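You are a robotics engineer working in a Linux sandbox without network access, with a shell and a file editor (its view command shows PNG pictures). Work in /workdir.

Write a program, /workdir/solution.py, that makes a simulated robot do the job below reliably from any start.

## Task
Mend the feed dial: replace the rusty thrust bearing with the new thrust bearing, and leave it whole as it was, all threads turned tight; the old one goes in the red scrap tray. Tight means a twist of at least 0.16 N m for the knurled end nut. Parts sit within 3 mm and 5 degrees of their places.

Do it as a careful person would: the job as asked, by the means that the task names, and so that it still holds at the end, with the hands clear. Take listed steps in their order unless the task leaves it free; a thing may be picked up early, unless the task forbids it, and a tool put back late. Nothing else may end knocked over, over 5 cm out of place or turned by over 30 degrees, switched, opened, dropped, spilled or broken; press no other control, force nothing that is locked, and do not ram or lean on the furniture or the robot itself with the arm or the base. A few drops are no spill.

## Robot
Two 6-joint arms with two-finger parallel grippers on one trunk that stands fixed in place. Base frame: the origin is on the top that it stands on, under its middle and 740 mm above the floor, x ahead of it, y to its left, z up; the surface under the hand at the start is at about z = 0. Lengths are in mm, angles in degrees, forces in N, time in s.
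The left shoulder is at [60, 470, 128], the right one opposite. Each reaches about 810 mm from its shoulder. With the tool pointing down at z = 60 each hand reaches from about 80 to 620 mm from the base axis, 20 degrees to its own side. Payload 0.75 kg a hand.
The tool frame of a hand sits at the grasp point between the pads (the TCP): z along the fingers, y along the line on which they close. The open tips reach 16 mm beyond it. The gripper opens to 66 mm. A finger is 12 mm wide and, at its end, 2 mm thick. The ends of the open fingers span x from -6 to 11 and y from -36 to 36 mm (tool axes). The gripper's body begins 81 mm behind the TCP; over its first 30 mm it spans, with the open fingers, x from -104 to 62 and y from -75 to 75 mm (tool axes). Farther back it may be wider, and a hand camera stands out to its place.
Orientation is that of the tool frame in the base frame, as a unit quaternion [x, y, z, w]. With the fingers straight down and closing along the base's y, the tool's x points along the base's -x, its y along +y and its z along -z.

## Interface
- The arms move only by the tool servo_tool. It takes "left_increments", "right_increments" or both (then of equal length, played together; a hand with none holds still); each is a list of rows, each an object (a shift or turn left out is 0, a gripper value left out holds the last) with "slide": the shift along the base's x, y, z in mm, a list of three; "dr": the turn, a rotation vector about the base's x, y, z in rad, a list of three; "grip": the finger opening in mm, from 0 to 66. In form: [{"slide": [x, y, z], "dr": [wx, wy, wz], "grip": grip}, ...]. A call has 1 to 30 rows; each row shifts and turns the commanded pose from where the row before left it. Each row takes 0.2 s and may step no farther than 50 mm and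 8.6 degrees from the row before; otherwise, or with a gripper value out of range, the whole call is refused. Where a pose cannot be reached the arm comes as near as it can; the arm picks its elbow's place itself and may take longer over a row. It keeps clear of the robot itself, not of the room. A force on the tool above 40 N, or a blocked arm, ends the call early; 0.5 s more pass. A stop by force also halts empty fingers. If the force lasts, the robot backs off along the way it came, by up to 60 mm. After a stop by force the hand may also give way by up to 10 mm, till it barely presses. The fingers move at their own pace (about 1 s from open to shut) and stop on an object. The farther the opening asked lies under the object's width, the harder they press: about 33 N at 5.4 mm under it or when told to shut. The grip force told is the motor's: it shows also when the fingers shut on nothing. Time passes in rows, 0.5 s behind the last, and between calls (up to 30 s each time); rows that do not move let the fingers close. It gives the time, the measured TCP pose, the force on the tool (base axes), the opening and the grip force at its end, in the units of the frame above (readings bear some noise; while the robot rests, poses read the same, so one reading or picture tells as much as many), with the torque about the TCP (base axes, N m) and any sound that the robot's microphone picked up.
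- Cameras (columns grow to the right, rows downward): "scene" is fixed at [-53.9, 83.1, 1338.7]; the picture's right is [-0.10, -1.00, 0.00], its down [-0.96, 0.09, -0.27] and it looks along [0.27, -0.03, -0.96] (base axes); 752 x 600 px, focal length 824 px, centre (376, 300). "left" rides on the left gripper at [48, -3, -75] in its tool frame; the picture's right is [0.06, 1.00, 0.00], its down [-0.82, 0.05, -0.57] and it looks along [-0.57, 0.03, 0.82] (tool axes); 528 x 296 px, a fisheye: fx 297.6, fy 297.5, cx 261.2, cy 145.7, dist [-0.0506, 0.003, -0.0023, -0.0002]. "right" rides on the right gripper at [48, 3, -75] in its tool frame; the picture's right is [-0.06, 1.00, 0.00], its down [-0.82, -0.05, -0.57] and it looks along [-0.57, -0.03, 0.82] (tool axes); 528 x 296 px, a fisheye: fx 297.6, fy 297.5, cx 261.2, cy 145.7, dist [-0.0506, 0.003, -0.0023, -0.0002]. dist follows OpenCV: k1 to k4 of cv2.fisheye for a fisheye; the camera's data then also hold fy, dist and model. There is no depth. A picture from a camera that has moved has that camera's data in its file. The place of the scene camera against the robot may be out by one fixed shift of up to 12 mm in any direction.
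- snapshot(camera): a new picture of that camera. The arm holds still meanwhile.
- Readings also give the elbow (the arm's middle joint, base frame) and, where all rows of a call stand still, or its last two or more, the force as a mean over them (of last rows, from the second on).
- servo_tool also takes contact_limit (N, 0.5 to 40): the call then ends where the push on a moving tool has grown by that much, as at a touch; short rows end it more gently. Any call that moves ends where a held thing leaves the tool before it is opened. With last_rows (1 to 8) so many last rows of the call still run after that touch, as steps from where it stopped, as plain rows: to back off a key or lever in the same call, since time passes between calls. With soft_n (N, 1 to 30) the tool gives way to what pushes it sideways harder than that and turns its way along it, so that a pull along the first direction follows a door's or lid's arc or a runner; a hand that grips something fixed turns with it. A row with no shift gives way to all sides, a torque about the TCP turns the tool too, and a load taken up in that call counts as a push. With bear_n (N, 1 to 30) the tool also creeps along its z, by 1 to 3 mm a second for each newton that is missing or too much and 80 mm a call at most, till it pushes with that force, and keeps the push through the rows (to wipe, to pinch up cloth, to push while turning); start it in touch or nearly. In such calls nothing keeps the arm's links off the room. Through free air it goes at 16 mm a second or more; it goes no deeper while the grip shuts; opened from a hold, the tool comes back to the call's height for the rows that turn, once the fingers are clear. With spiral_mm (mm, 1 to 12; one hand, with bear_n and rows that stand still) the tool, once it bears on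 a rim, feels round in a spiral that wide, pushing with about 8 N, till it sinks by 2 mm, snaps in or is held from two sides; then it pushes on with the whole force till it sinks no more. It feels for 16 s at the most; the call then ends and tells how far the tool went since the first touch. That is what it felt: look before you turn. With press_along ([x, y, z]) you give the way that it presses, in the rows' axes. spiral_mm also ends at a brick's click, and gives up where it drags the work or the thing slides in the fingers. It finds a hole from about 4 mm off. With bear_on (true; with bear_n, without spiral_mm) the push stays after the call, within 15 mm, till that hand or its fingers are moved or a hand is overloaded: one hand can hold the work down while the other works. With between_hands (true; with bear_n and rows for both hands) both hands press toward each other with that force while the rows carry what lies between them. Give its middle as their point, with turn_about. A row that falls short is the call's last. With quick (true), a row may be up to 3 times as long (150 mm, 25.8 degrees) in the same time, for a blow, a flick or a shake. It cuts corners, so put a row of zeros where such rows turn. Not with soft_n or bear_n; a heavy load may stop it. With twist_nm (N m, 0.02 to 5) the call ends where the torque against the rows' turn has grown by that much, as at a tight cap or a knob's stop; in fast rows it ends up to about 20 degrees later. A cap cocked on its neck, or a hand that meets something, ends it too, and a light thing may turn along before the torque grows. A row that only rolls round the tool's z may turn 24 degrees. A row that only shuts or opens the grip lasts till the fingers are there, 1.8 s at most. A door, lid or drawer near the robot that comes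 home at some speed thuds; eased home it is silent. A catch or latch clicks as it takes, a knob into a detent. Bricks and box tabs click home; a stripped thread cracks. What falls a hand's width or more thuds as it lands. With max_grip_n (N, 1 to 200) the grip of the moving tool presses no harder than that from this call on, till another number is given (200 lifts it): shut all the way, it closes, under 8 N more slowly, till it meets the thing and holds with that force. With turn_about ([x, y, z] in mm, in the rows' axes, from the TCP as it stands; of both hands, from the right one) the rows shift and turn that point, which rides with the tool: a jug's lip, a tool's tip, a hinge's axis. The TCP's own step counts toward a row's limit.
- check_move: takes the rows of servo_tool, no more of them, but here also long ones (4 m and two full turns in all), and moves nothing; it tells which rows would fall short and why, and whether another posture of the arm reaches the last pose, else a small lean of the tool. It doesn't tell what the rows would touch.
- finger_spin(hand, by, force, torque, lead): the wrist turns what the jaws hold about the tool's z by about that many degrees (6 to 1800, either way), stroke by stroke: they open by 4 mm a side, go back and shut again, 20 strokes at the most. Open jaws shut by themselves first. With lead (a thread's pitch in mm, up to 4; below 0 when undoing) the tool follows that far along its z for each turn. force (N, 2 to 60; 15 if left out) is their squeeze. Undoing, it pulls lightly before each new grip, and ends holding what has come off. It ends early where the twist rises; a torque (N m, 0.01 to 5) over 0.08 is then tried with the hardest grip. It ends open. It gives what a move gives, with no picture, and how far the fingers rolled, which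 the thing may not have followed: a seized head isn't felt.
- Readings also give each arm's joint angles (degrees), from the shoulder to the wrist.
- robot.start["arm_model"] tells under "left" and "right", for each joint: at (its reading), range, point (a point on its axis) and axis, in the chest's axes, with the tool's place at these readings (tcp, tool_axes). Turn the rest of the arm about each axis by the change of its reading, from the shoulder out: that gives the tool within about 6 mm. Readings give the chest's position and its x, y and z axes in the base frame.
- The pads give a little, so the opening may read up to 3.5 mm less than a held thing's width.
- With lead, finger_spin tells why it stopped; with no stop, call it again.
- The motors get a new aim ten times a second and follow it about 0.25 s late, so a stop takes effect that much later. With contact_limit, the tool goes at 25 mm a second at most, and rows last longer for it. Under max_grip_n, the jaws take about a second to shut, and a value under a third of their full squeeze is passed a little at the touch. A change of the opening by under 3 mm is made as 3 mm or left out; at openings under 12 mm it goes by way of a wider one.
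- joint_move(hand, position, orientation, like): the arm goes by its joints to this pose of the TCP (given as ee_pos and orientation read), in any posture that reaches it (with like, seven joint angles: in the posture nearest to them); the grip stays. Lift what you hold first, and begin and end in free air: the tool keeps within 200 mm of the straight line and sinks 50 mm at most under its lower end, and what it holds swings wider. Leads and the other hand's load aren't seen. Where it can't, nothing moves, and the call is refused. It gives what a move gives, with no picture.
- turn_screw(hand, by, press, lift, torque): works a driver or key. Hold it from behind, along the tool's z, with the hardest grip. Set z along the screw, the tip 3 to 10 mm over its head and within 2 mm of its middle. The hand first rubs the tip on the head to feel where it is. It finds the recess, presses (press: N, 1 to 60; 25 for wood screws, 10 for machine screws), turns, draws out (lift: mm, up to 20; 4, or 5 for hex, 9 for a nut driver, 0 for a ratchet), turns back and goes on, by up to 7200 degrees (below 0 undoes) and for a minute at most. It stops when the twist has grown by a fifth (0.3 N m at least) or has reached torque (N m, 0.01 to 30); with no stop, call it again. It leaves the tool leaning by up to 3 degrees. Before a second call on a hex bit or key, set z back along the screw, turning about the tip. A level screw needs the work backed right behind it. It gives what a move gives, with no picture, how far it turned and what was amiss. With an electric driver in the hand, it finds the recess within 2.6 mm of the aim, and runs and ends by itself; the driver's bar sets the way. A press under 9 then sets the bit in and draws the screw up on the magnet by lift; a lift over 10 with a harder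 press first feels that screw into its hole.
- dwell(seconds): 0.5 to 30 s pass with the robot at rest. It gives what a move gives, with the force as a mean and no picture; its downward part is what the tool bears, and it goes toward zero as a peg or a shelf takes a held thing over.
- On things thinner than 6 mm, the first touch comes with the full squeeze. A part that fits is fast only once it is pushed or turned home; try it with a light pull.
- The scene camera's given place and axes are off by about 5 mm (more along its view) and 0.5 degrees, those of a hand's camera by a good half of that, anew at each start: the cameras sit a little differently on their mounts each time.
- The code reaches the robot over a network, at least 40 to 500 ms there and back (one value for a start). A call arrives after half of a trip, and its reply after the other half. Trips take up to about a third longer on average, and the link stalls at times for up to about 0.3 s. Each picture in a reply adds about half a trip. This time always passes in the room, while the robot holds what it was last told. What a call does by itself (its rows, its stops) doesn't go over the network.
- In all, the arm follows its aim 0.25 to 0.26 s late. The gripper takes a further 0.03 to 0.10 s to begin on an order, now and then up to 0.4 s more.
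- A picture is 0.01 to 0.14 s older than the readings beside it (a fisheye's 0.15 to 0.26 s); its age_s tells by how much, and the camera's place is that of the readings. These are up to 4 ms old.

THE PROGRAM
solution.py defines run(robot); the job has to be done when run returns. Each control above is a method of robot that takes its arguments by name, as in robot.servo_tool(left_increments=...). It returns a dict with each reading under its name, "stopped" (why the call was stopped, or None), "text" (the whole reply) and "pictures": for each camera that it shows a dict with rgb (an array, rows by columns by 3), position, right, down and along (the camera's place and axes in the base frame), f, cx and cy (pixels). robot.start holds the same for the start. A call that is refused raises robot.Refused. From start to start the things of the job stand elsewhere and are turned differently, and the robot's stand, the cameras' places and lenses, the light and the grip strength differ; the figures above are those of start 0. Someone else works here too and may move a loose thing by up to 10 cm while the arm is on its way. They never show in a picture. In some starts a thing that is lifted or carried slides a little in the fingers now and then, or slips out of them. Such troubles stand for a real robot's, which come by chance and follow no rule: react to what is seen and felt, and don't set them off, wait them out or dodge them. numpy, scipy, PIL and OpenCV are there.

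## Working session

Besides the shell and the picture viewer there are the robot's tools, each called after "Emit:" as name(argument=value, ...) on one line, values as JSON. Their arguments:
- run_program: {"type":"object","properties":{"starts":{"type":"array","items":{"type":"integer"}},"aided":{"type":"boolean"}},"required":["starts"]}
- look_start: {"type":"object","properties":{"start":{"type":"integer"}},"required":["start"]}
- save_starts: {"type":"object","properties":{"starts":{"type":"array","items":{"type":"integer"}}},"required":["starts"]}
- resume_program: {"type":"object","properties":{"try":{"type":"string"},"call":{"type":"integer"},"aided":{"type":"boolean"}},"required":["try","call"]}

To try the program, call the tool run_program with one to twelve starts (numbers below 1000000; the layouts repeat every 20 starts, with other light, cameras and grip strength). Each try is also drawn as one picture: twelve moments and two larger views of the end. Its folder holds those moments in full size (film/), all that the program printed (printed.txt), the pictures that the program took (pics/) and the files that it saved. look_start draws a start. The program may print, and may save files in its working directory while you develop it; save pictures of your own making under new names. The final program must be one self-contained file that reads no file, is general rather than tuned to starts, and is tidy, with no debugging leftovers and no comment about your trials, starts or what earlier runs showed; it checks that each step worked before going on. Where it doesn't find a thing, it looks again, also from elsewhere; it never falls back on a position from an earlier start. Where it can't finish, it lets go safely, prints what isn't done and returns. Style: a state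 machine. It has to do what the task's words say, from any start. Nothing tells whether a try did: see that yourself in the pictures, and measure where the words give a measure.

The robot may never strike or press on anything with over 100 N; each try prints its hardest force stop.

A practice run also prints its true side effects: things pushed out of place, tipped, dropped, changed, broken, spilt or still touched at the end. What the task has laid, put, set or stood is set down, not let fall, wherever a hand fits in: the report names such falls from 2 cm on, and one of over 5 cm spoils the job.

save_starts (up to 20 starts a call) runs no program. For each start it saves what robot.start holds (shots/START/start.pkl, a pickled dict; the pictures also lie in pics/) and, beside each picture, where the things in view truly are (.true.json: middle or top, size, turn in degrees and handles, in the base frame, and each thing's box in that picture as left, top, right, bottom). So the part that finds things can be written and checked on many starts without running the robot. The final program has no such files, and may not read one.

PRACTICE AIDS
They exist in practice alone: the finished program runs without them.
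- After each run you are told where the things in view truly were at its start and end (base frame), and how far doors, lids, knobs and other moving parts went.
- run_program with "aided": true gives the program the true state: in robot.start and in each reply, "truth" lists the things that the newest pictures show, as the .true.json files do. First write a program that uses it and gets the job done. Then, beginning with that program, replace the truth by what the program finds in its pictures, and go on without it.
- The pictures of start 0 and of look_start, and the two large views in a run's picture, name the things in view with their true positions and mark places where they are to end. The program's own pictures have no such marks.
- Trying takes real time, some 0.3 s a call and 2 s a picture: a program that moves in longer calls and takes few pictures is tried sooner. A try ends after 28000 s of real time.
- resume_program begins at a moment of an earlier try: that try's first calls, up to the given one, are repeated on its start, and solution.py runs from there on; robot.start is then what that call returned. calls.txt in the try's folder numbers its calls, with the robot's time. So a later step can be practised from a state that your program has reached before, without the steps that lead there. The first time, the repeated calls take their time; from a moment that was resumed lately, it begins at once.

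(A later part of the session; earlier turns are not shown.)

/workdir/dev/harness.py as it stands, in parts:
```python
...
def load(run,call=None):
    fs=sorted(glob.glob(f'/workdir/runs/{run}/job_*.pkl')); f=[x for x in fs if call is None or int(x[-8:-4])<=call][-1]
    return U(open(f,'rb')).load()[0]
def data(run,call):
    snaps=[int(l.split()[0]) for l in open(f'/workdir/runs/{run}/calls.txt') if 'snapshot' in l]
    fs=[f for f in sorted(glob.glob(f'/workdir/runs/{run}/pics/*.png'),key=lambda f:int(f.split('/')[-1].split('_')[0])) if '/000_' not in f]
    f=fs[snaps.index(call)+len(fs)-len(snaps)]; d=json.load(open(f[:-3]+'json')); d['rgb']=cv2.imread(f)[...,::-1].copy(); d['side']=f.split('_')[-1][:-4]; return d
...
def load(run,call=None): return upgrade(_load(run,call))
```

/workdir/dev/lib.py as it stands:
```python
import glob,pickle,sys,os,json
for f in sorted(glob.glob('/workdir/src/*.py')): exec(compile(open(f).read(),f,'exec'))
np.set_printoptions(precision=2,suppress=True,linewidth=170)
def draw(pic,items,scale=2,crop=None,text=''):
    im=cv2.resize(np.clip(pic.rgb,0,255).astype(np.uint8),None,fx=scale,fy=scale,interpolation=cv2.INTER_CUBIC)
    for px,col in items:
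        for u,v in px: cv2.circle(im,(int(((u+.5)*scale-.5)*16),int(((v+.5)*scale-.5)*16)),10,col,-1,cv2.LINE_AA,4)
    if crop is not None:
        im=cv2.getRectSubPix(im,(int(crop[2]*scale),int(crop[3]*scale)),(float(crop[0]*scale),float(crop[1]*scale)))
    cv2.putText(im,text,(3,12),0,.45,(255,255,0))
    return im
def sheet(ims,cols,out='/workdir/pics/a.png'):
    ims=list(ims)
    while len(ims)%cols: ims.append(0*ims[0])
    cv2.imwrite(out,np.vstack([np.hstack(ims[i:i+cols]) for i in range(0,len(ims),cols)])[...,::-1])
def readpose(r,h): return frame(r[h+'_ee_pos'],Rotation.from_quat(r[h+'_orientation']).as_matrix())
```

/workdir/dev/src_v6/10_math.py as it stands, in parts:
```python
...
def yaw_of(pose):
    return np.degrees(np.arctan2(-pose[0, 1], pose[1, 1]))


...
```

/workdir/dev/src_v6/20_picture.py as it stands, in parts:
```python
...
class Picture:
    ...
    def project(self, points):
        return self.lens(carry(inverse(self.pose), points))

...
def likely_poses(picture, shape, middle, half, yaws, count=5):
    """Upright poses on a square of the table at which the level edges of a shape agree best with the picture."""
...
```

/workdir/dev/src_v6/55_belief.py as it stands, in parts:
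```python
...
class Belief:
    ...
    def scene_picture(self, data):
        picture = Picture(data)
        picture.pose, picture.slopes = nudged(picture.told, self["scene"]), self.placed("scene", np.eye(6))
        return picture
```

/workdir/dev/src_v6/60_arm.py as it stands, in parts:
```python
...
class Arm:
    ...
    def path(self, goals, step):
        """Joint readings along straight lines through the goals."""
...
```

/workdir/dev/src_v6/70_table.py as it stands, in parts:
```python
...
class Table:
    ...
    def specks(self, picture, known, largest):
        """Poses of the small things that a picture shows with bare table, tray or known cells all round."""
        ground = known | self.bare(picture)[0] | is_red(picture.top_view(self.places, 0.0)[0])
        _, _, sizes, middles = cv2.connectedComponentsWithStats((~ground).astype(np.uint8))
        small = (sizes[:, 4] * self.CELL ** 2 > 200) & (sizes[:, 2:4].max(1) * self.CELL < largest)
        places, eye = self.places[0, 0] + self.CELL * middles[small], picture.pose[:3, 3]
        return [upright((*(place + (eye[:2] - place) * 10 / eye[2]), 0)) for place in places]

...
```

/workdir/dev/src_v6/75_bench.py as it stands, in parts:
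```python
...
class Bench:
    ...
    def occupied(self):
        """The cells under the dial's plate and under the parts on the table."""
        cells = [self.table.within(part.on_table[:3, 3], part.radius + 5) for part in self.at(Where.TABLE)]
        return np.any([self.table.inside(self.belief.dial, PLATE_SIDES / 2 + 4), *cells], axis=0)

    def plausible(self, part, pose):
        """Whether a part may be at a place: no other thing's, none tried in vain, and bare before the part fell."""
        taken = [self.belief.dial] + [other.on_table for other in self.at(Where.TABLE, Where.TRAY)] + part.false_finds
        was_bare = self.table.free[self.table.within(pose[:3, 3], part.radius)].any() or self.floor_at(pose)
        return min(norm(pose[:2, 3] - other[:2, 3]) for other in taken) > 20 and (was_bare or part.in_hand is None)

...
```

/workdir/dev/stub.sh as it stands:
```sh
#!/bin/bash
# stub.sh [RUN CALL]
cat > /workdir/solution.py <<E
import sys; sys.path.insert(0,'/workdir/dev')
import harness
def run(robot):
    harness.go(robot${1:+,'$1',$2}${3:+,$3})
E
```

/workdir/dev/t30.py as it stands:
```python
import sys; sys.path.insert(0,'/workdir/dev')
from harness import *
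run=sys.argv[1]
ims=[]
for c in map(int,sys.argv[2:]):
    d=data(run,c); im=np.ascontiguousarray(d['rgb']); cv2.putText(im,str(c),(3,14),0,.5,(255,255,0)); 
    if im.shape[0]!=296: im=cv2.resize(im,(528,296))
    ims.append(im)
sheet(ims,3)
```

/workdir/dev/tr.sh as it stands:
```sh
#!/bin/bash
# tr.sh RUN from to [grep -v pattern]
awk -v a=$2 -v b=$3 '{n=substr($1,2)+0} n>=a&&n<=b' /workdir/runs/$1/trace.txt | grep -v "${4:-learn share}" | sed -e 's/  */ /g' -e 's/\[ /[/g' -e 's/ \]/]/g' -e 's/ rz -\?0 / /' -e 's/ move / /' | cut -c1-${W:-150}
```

View /workdir/runs/034_start306/film.png

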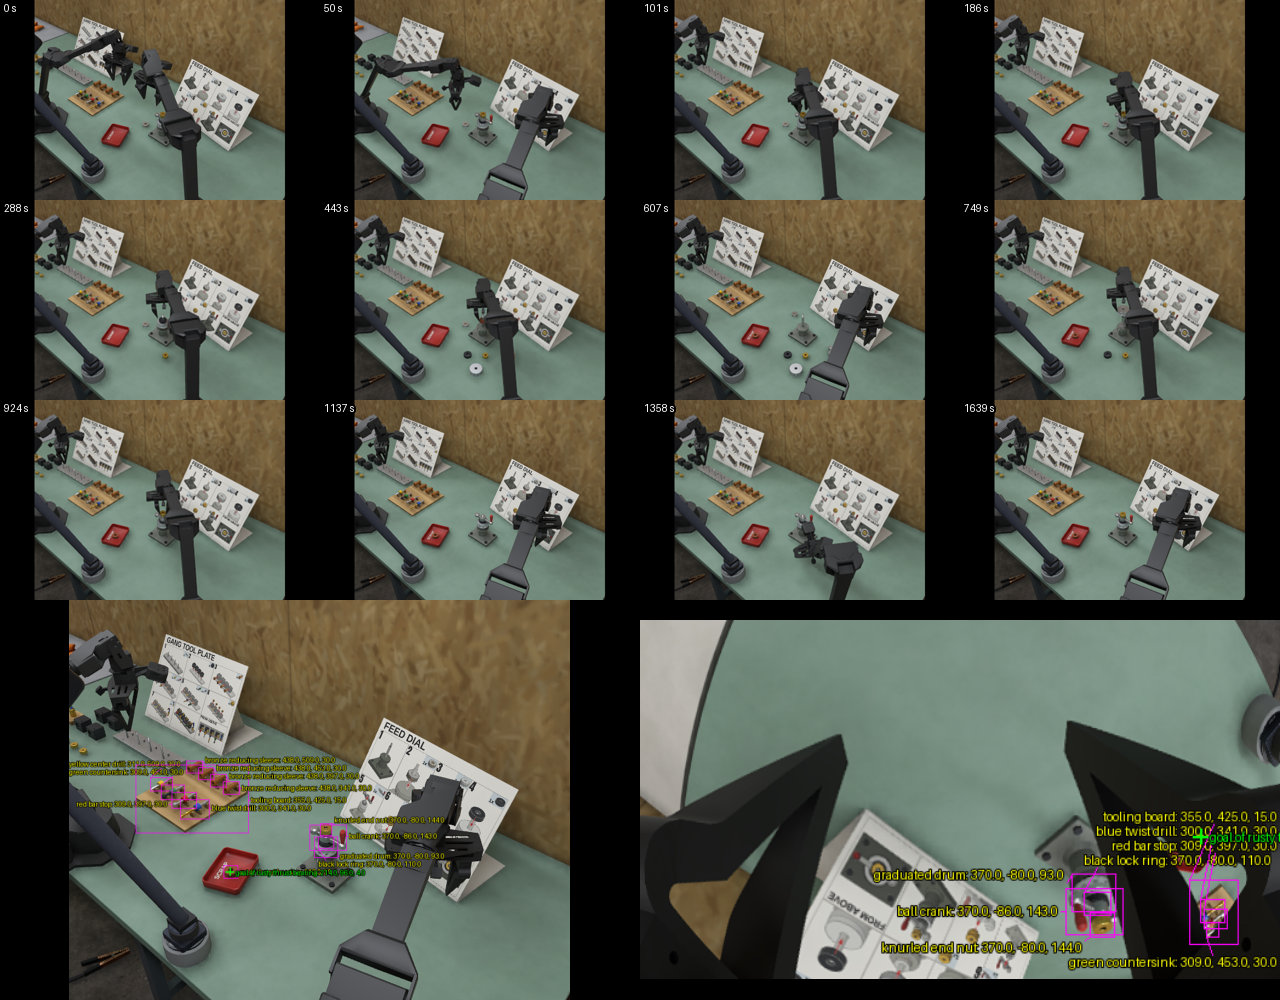

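```bash
cd /workdir; cp solution.py dev/solution_034.py; ls runs/034_start306 runs/034_start306/film; head -3 runs/034_start306/calls.txt | cut -c1-200; grep -n "spiral" runs/034_start306/calls.txt runs/034_start309/calls.txt | cut -c1-200; grep -c "spiral" runs/034_start*/calls.txt
```

```text
runs/034_start306:
calls.txt
film
film.png
pics
printed.txt
solution.py

runs/034_start306/film:
00_0s.png
01_50s.png
02_101s.png
03_186s.png
04_288s.png
05_443s.png
06_607s.png
07_749s.png
08_924s.png
09_1137s.png
10_1358s.png
11_1639s.png
1 5.3 s servo_tool
2 6.1 s servo_tool
3 9.1 s servo_tool
runs/034_start300/calls.txt:0
runs/034_start301/calls.txt:0
runs/034_start302/calls.txt:0
runs/034_start303/calls.txt:0
runs/034_start304/calls.txt:0
runs/034_start305/calls.txt:0
runs/034_start306/calls.txt:0
runs/034_start307/calls.txt:0
runs/034_start308/calls.txt:0
runs/034_start309/calls.txt:0
```

```bash
cd /workdir; for r in 306 309; do grep -v "servo_tool$" runs/034_start$r/calls.txt | awk '{printf "%s:%s%s ", $1, int($2), ($4=="snapshot"?"":$4)}'; echo; echo; done; cat runs/034_start306/printed.txt
```

```text
5:9 8:17 11:26 14:36 17:45 20:51 23:58 26:66 29:74 32:79 38:89 42:94joint_move 49:101 59:117 73:135 87:155 102:174 116:193 127:209 137:225 149:240 157:249 161:254 175:272 184:282 188:288 204:308 211:316 215:321 245:357 248:359 251:362 254:368 258:373 285:406 294:415 298:420 325:453 334:463 340:477 347:484 350:487 365:507 369:514 372:524 378:543 382:547 385:549 390:556 397:564 403:577 409:582 425:606 429:614 432:619 436:625 445:634 448:637 453:645 461:653 467:667 470:670 474:673 482:682 485:685 490:690 518:721 522:729 525:732 528:735 533:742 536:745 544:753 571:782 575:789 578:792 584:797 589:804 592:807 597:812 619:835 623:841 627:845 631:849 636:856 639:858 643:862 662:881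 666:889 669:892 672:894 677:902 680:905 686:910 707:950 710:955 713:961 716:966 719:969 724:974 746:1030 772:1066 779:1073 783:1082 786:1090 789:1101 793:1115 796:1118 800:1121 813:1137 817:1142 820:1147 823:1163 826:1177 829:1191 842:1215 845:1220 848:1223 851:1227 857:1238 860:1250 864:1266 868:1270 871:1273 880:1291 892:1309 895:1322 899:1338 903:1343 907:1346 913:1358 924:1373 927:1386 931:1405 934:1408 937:1411 946:1424 949:1427 958:1436 971:1449 975:1453 986:1465 994:1480 1005:1498 1017:1518 1029:1537 1037:1553 1045:1569 1054:1585 1065:1597 1076:1612 1079:1620 1082:1630 

5:9 8:17 11:26 14:36 17:46 20:51 23:55 27:60 31:65joint_move 41:75 51:91 62:107 76:126 86:141 99:159 108:173 118:188 129:203 136:210 140:215 156:235 164:243 168:249 189:275 197:283 201:288 228:321 235:328 239:333 264:366 272:374 277:386 281:391 284:393 289:400 292:403 298:408 325:439 329:448 332:451 336:454 343:464 346:467 350:471 374:497 378:504 382:508 385:510 390:517 393:520 398:525 418:546 422:552 425:556 428:559 433:566 436:569 445:578 464:597 468:603 473:608 476:611 481:618 484:622 491:628 514:684 517:688 520:694 523:698 526:700 532:706 550:741 554:748 565:760 575:779 585:797 597:816 606:832 616:850 622:864 633:883 643:894 656:911 659:920 662:931 

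PULL_OFF: the drum has slipped out of the fingers
SCRAP: the rusty bearing has slipped out of the fingers
PICK_UP: the new bearing is not seen where it was
PUT_ON: the end nut does not go down the spindle
PUT_ON: the end nut does not go down the spindle
PARK: something is in the way under the end nut
PUT_ON: the end nut has slipped out of the fingers
IDENTIFY: the end nut is not seen from close by
The feed dial has its new bearing, the nut is tight, and the old bearing is in the tray.
```

```bash
cd /workdir; python dev/t30.py 034_start306 686 719 724 746 772 779 789 796 800 817 && cp pics/a.png pics/b.png && python dev/t30.py 034_start309 481 484 491 514 526 532 550 && python -c "
import cv2,numpy as np
a=cv2.imread('pics/a.png');b=cv2.imread('pics/b.png');cv2.imwrite('pics/a.png',np.vstack([b[:888],a[:592]]))"
```

```text
(no output)
```

View /workdir/pics/a.png

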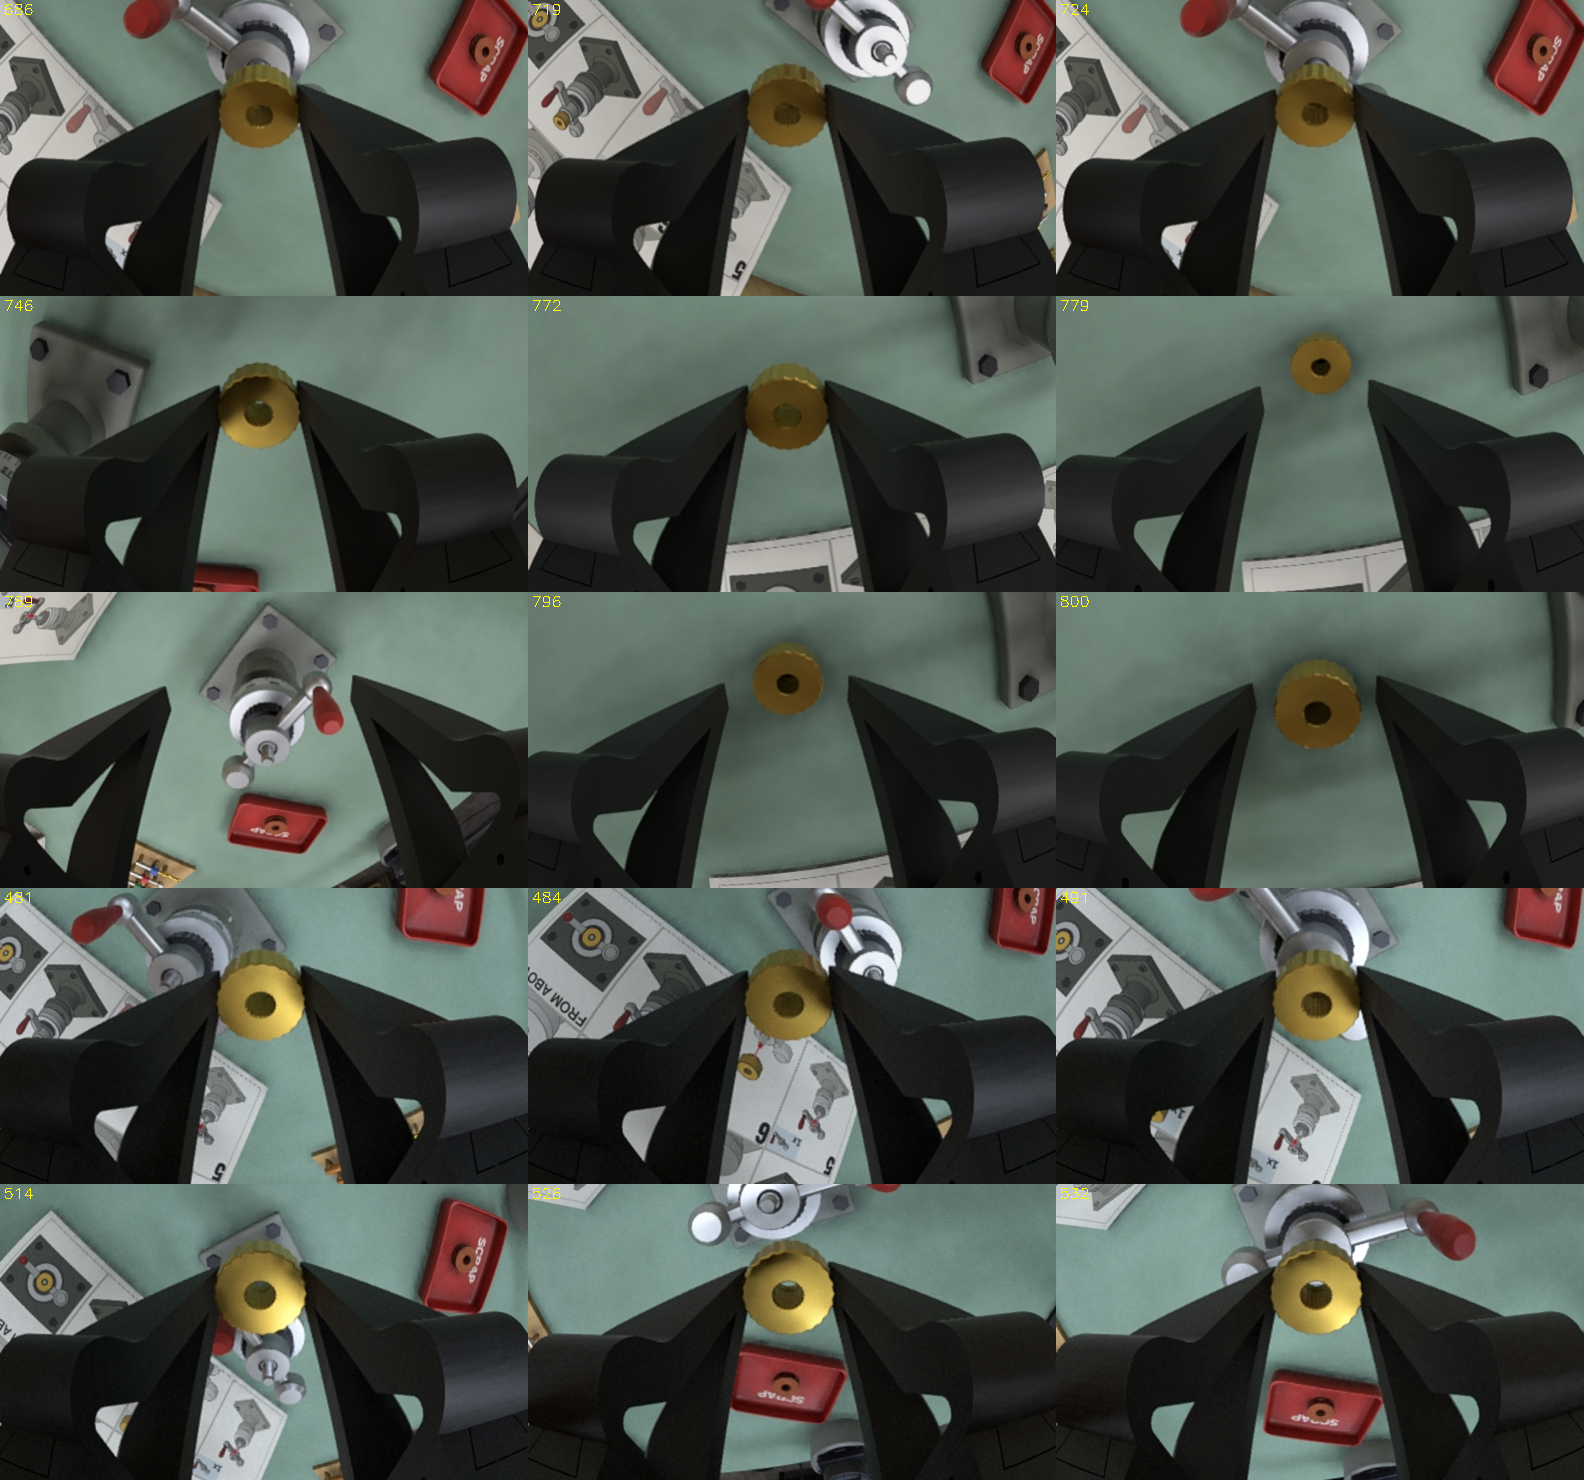

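```bash
cd /workdir; dev/stub.sh
```

```text
(no output)
```

Emit:
run_program(starts=[306,309], aided=true)

```text
start 306: the program ran to its end; ended at 1829 s after 427 calls; force stops 0; side effects: none; picture: runs/035_start306/film.png
truly, at the start (base frame, mm): new thrust bearing middle [375.0, 41.0, 6.0], turned 158.0 degrees; graduated drum middle [370.0, -80.0, 93.0], turned -90.0 degrees; black lock ring middle [370.0, -80.0, 110.0], turned -90.0 degrees; ball crank middle [370.0, -86.0, 143.0], turned -90.0 degrees; knurled end nut middle [370.0, -80.0, 144.0], turned -90.0 degrees; red scrap tray top [214.0, 96.0, 4.0], turned -159.0 degrees; red scrap tray middle [214.0, 96.0, 13.0], turned 21.0 degrees; blue twist drill middle [300.0, 341.0, 30.0], turned -90.0 degrees; bronze reducing sleeve middle [438.0, 341.0, 30.0], turned -90.0 degrees; red bar stop middle [309.0, 397.0, 30.0], turned -90.0 degrees; feed dial leaflet middle [626.0, -190.0, 133.0], turned -100.0 degrees
truly, at the end (base frame, mm): new thrust bearing middle [375.0, 41.0, 6.0], turned 158.0 degrees; graduated drum middle [370.0, -80.0, 93.0], turned -90.0 degrees; black lock ring middle [370.0, -80.0, 110.0], turned -90.0 degrees; ball crank middle [353.0, -260.0, 27.0], turned -148.0 degrees; knurled end nut middle [275.0, -175.0, 9.0], turned 75.0 degrees; red scrap tray top [214.0, 96.0, 4.0], turned -159.0 degrees; green countersink middle [309.0, 453.0, 30.0], turned -90.0 degrees; red bar stop middle [309.0, 397.0, 30.0], turned -90.0 degrees; yellow center drill middle [311.0, 509.0, 30.0], turned -90.0 degrees; blue twist drill middle [300.0, 341.0, 30.0], turned -90.0 degrees; tooling board middle [355.0, 425.0, 15.0], turned -90.0 degrees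; bronze reducing sleeve middle [438.0, 453.0, 30.0], turned -90.0 degrees; bronze reducing sleeve middle [438.0, 397.0, 30.0], turned -90.0 degrees; bronze reducing sleeve middle [438.0, 509.0, 30.0], turned -90.0 degrees; bronze reducing sleeve middle [438.0, 341.0, 30.0], turned -90.0 degrees
PARK: the crank has slipped out of the fingers
IDENTIFY: the crank is not seen from close by
IDENTIFY: the crank is not seen from close by
IDENTIFY: the crank is not seen from close by
IDENTIFY: the crank is not seen from close by
IDENTIFY: the crank is not seen from close by
IDENTIFY: the crank is not seen from close by
IDENTIFY: the crank is not seen from close by
IDENTIFY: the crank is not seen from close by
IDENTIFY: the crank is not seen from close by
IDENTIFY: the crank is not seen from close by
Not done: the new bearing is not on the spindle; the crank is not on the spindle; the end nut is not on the spindle; the rusty bearing is not in the tray; the nut is not known to be tight
calls 427 clock 1828.9 cpu 1282

start 309: the program ran to its end; ended at 860 s after 647 calls; force stops 0; side effects: none; picture: runs/035_start309/film.png
truly, at the start (base frame, mm): new thrust bearing middle [299.0, -82.0, 6.0], turned 66.0 degrees; graduated drum middle [370.0, -30.0, 93.0], turned -90.0 degrees; black lock ring middle [370.0, -30.0, 110.0], turned -90.0 degrees; ball crank middle [370.0, -36.0, 143.0], turned -90.0 degrees; knurled end nut middle [370.0, -30.0, 144.0], turned -90.0 degrees; red scrap tray top [149.0, 41.0, 4.0], turned -122.0 degrees; red scrap tray middle [149.0, 41.0, 13.0], turned 58.0 degrees; feed dial leaflet middle [582.0, -8.0, 133.0], turned -78.0 degrees; blue twist drill middle [300.0, 391.0, 30.0], turned -90.0 degrees;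 bronze reducing sleeve middle [438.0, 391.0, 30.0], turned -90.0 degrees
truly, at the end (base frame, mm): new thrust bearing middle [370.0, -30.0, 76.0], turned 51.0 degrees; graduated drum middle [370.0, -30.0, 93.0], turned -90.0 degrees; black lock ring middle [370.0, -30.0, 110.0], turned -91.0 degrees; ball crank middle [370.0, -36.0, 143.0], turned -90.0 degrees; knurled end nut middle [370.0, -30.0, 144.0], turned 98.0 degrees; rusty thrust bearing middle [146.0, 42.0, 10.0], turned 180.0 degrees; red scrap tray top [149.0, 41.0, 4.0], turned -122.0 degrees; red bar stop middle [309.0, 447.0, 30.0], turned -90.0 degrees; blue twist drill middle [300.0, 391.0, 30.0], turned -90.0 degrees; green countersink middle [309.0, 503.0, 30.0], turned -90.0 degrees; yellow center drill middle [310.0, 559.0, 30.0], turned -90.0 degrees; tooling board middle [355.0, 475.0, 15.0], turned -90.0 degrees; bronze reducing sleeve middle [438.0, 447.0, 30.0], turned -90.0 degrees; bronze reducing sleeve middle [438.0, 391.0, 30.0], turned -90.0 degrees; bronze reducing sleeve middle [438.0, 503.0, 30.0], turned -90.0 degrees; bronze reducing sleeve middle [438.0, 559.0, 30.0], turned -90.0 degrees
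The feed dial has its new bearing, the nut is tight, and the old bearing is in the tray.
calls 647 clock 860.1 cpu 68
```

```bash
cd /workdir; W=190 dev/tr.sh 035_start306 168 260 "travel\|creep\|learn\|settle\|grip" | head -60; grep "snapshot" runs/035_start306/calls.txt | awk '$1>170{printf "%s ",$1}' | cut -c1-200
```

```text
#172 ==== PARK crank t 266.9
#175 load crank in hand [1.24 0. 18.32] tilt [0.14 -0.28] at [364.81 -266.65 60.05] yaw -50.9 true ([355.0, -266.0, 89.0], -141.0, 0)
#176 note stopped in row 4 (right hand): the held thing left the tool; the commanded pose is now the measured one ['stopped in row 4 (right hand): the held thing left the tool; the commanded
#176 !!!! Setback('the crank has slipped out of the fingers')
#176 ==== RECOVER crank t 273.8
#189 ==== SEARCH crank t 290.8
#192 find crank None {} TABLE pitch 0 [441.26 -33.74 0.] -0 ([353.0, -260.0, 27.0], -148.0, 0)
#192 ==== IDENTIFY crank t 294.1
#196 close crank False TABLE pitch 0 [441.26 -33.74 0.] -0 ([353.0, -260.0, 27.0], -148.0, 0)
#199 close crank False TABLE pitch 0 [441.26 -33.74 0.] -0 ([353.0, -260.0, 27.0], -148.0, 0)
#202 close crank False TABLE pitch 0 [441.26 -33.74 0.] -0 ([353.0, -260.0, 27.0], -148.0, 0)
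#202 !!!! Setback('the crank is not seen from close by')
#202 ==== RECOVER crank t 363.6
#202 ==== SEARCH crank t 363.6
#205 find crank None {} TABLE pitch 0 [203.37 53.41 4.] -0 ([353.0, -260.0, 27.0], -148.0, 0)
#205 ==== IDENTIFY crank t 381.9
#208 close crank False TABLE pitch 0 [203.37 53.41 4.] -0 ([353.0, -260.0, 27.0], -148.0, 0)
#211 close crank False TABLE pitch 0 [203.37 53.41 4.] -0 ([353.0, -260.0, 27.0], -148.0, 0)
#214 close crank False TABLE pitch 0 [203.37 53.41 4.] -0 ([353.0, -260.0, 27.0], -148.0, 0)
#217 close crank False TABLE pitch 0 [203.37 53.41 4.] -0 ([353.0, -260.0, 27.0], -148.0, 0)
#217 !!!! Setback('the crank is not seen from close by')
#217 ==== RECOVER crank t 492.9
#226 ==== SEARCH crank t 534.1
#229 find crank None {} TABLE pitch 0 [225.26 97.68 4.] -0 ([353.0, -260.0, 27.0], -148.0, 0)
#229 ==== IDENTIFY crank t 538.4
#232 close crank False TABLE pitch 0 [225.26 97.68 4.] -0 ([353.0, -260.0, 27.0], -148.0, 0)
#235 close crank False TABLE pitch 0 [225.26 97.68 4.] -0 ([353.0, -260.0, 27.0], -148.0, 0)
#238 close crank True TABLE pitch 90 [207.17 112.45 18.8] 112 ([353.0, -260.0, 27.0], -148.0, 0)
#241 close crank False TABLE pitch 90 [207.17 112.45 18.8] 112 ([353.0, -260.0, 27.0], -148.0, 0)
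#241 !!!! Setback('the crank is not seen from close by')
#241 ==== RECOVER crank t 653.0
#251 ==== SEARCH crank t 695.4
#254 find crank None {} TABLE pitch 0 [205.22 114.09 4.] -0 ([353.0, -260.0, 27.0], -148.0, 0)
#254 ==== IDENTIFY crank t 699.8
#257 close crank False TABLE pitch 0 [205.22 114.09 4.] -0 ([353.0, -260.0, 27.0], -148.0, 0)
#260 close crank False TABLE pitch 0 [205.22 114.09 4.] -0 ([353.0, -260.0, 27.0], -148.0, 0)
175 192 196 199 202 205 208 211 214 217 229 232 235 238 241 254 257 260 263 266 279 282 285 288 291 304 307 310 313 316 329 332 335 338 341 353 356 359 362 365 378 381 384 387 390 403 406 409 412 415 
```

```bash
cd /workdir; grep "find crank" runs/035_start306/trace.txt | cut -c1-90; python - <<'E'
import sys; sys.path.insert(0,'/workdir/dev')
from harness import *
run='035_start306'
job=load(run,189); b=job.bench; d=data(run,192); p=b.belief.scene_picture(d); part=b.crank
print(part.on_table[:3,3], part.where)
ims=[draw(p,[(p.project(np.array([[353,-260,10.]])),(255,0,0))],1.2)]
bare,shown=b.table.bare(p)
m=np.dstack([bare*255,b.table.free*255,shown*100]).astype(np.uint8)
m=cv2.resize(m.transpose(1,0,2)[::-1,::-1].copy(),ims[0].shape[1::-1],interpolation=0); ims.append(m)
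print([q[:2,3] for q in b.table.specks(p,b.occupied(),3*part.span+15)])
for g in likely_poses(p,part.shape,Table.MIDDLE,380,range(0,360,10),12): print(g[:2,3],yaw_of(g),b.plausible(part,g))
sheet(ims,2)
E
```

```text
#192    find crank None {} TABLE pitch 0 [441.26 -33.74   0.  ] -0 ([353.0, -260.0, 27.0],
#205    find crank None {} TABLE pitch 0 [203.37  53.41   4.  ] -0 ([353.0, -260.0, 27.0],
#229    find crank None {} TABLE pitch 0 [225.26  97.68   4.  ] -0 ([353.0, -260.0, 27.0],
#254    find crank None {} TABLE pitch 0 [205.22 114.09   4.  ] -0 ([353.0, -260.0, 27.0],
#279    find crank None {} TABLE pitch 0 [225.74  98.23   4.  ] -0 ([353.0, -260.0, 27.0],
#304    find crank None {} TABLE pitch 0 [224.9   97.95   4.  ] -0 ([353.0, -260.0, 27.0],
#329    find crank None {} TABLE pitch 0 [226.49  96.8    4.  ] -0 ([353.0, -260.0, 27.0],
#353    find crank None {} TABLE pitch 0 [247.62 142.09   4.  ] -0 ([353.0, -260.0, 27.0],
#378    find crank None {} TABLE pitch 0 [225.74  97.94   4.  ] -0 ([353.0, -260.0, 27.0],
#403    find crank None {} TABLE pitch 0 [155.5   67.26   0.  ] -0 ([353.0, -260.0, 27.0],
[ 368.96 -264.18   27.09] Where.LOST
[array([ 288.89, -170.63]), array([441.26, -33.74]), array([225.81,  98.37]), array([389.96,  43.92]), array([205.22, 114.09])]
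[ 278.  -181.5] -40.00000000000002 False
[374.  30.] 150.0 False
[611.  -13.5] -80.00000000000003 False
[ 639.5 -105. ] 90.0 False
[344.  331.5] -10.000000000000002 False
[461.  301.5] 90.0 True
[456.5 331.5] -10.000000000000002 False
[ 575. -117.] -40.00000000000002 False
[ 611. -345.] 90.0 False
[ 587. -162.] -10.000000000000002 False
[ 560. -126.] -90.00000000000001 True
[ 360.5 -261. ] -59.99999999999999 True
```

View /workdir/pics/a.png

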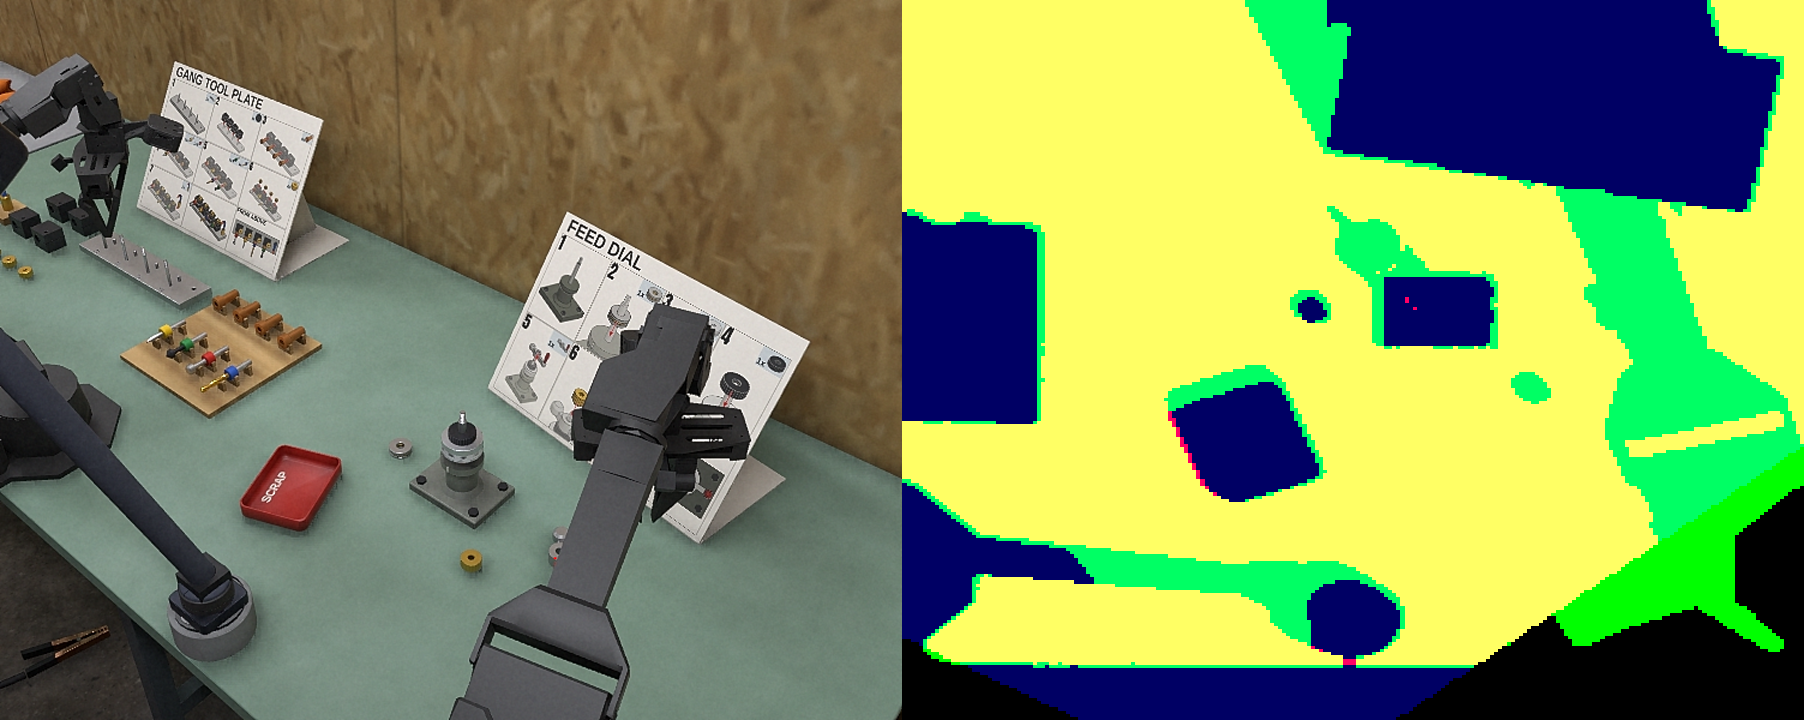

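```bash
cd /workdir; grep -n "false_finds\|Where.LOST\|\.identified" src/*
```

```text
src/40_parts.py:42:        self.identified, self.false_finds = True, []
src/60_arm.py:146:                part.where, part.on_table = Where.LOST, self.pose @ part.in_hand
src/75_bench.py:21:        self.new.where = Where.LOST
src/75_bench.py:33:        return self.at(Where.LOST)
src/75_bench.py:39:        part.on_table, part.where = self.pose_of(part), Where.LOST
src/75_bench.py:203:        taken = [self.belief.dial] + [other.on_table for other in self.at(Where.TABLE, Where.TRAY)] + part.false_finds
src/75_bench.py:229:        part.identified = False
src/80_job.py:78:            part.false_finds = []
src/80_job.py:96:            if not self.part.identified:
src/80_job.py:297:        part.on_dial = upright(level * EZ, yaw_of(inverse(bench.belief.dial) @ arm.release(Where.LOST)))
src/80_job.py:313:                    part.identified, part.false_finds = True, []
src/80_job.py:317:            part.false_finds.append(part.on_table)
src/80_job.py:363:        part.identified = plain
src/80_job.py:376:        if part.identified and not bench.sight_on_table(arm.look(), part, 3):
src/80_job.py:421:                    arm.release(Where.LOST)
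src/80_job.py:444:                arm.release(Where.LOST)
```

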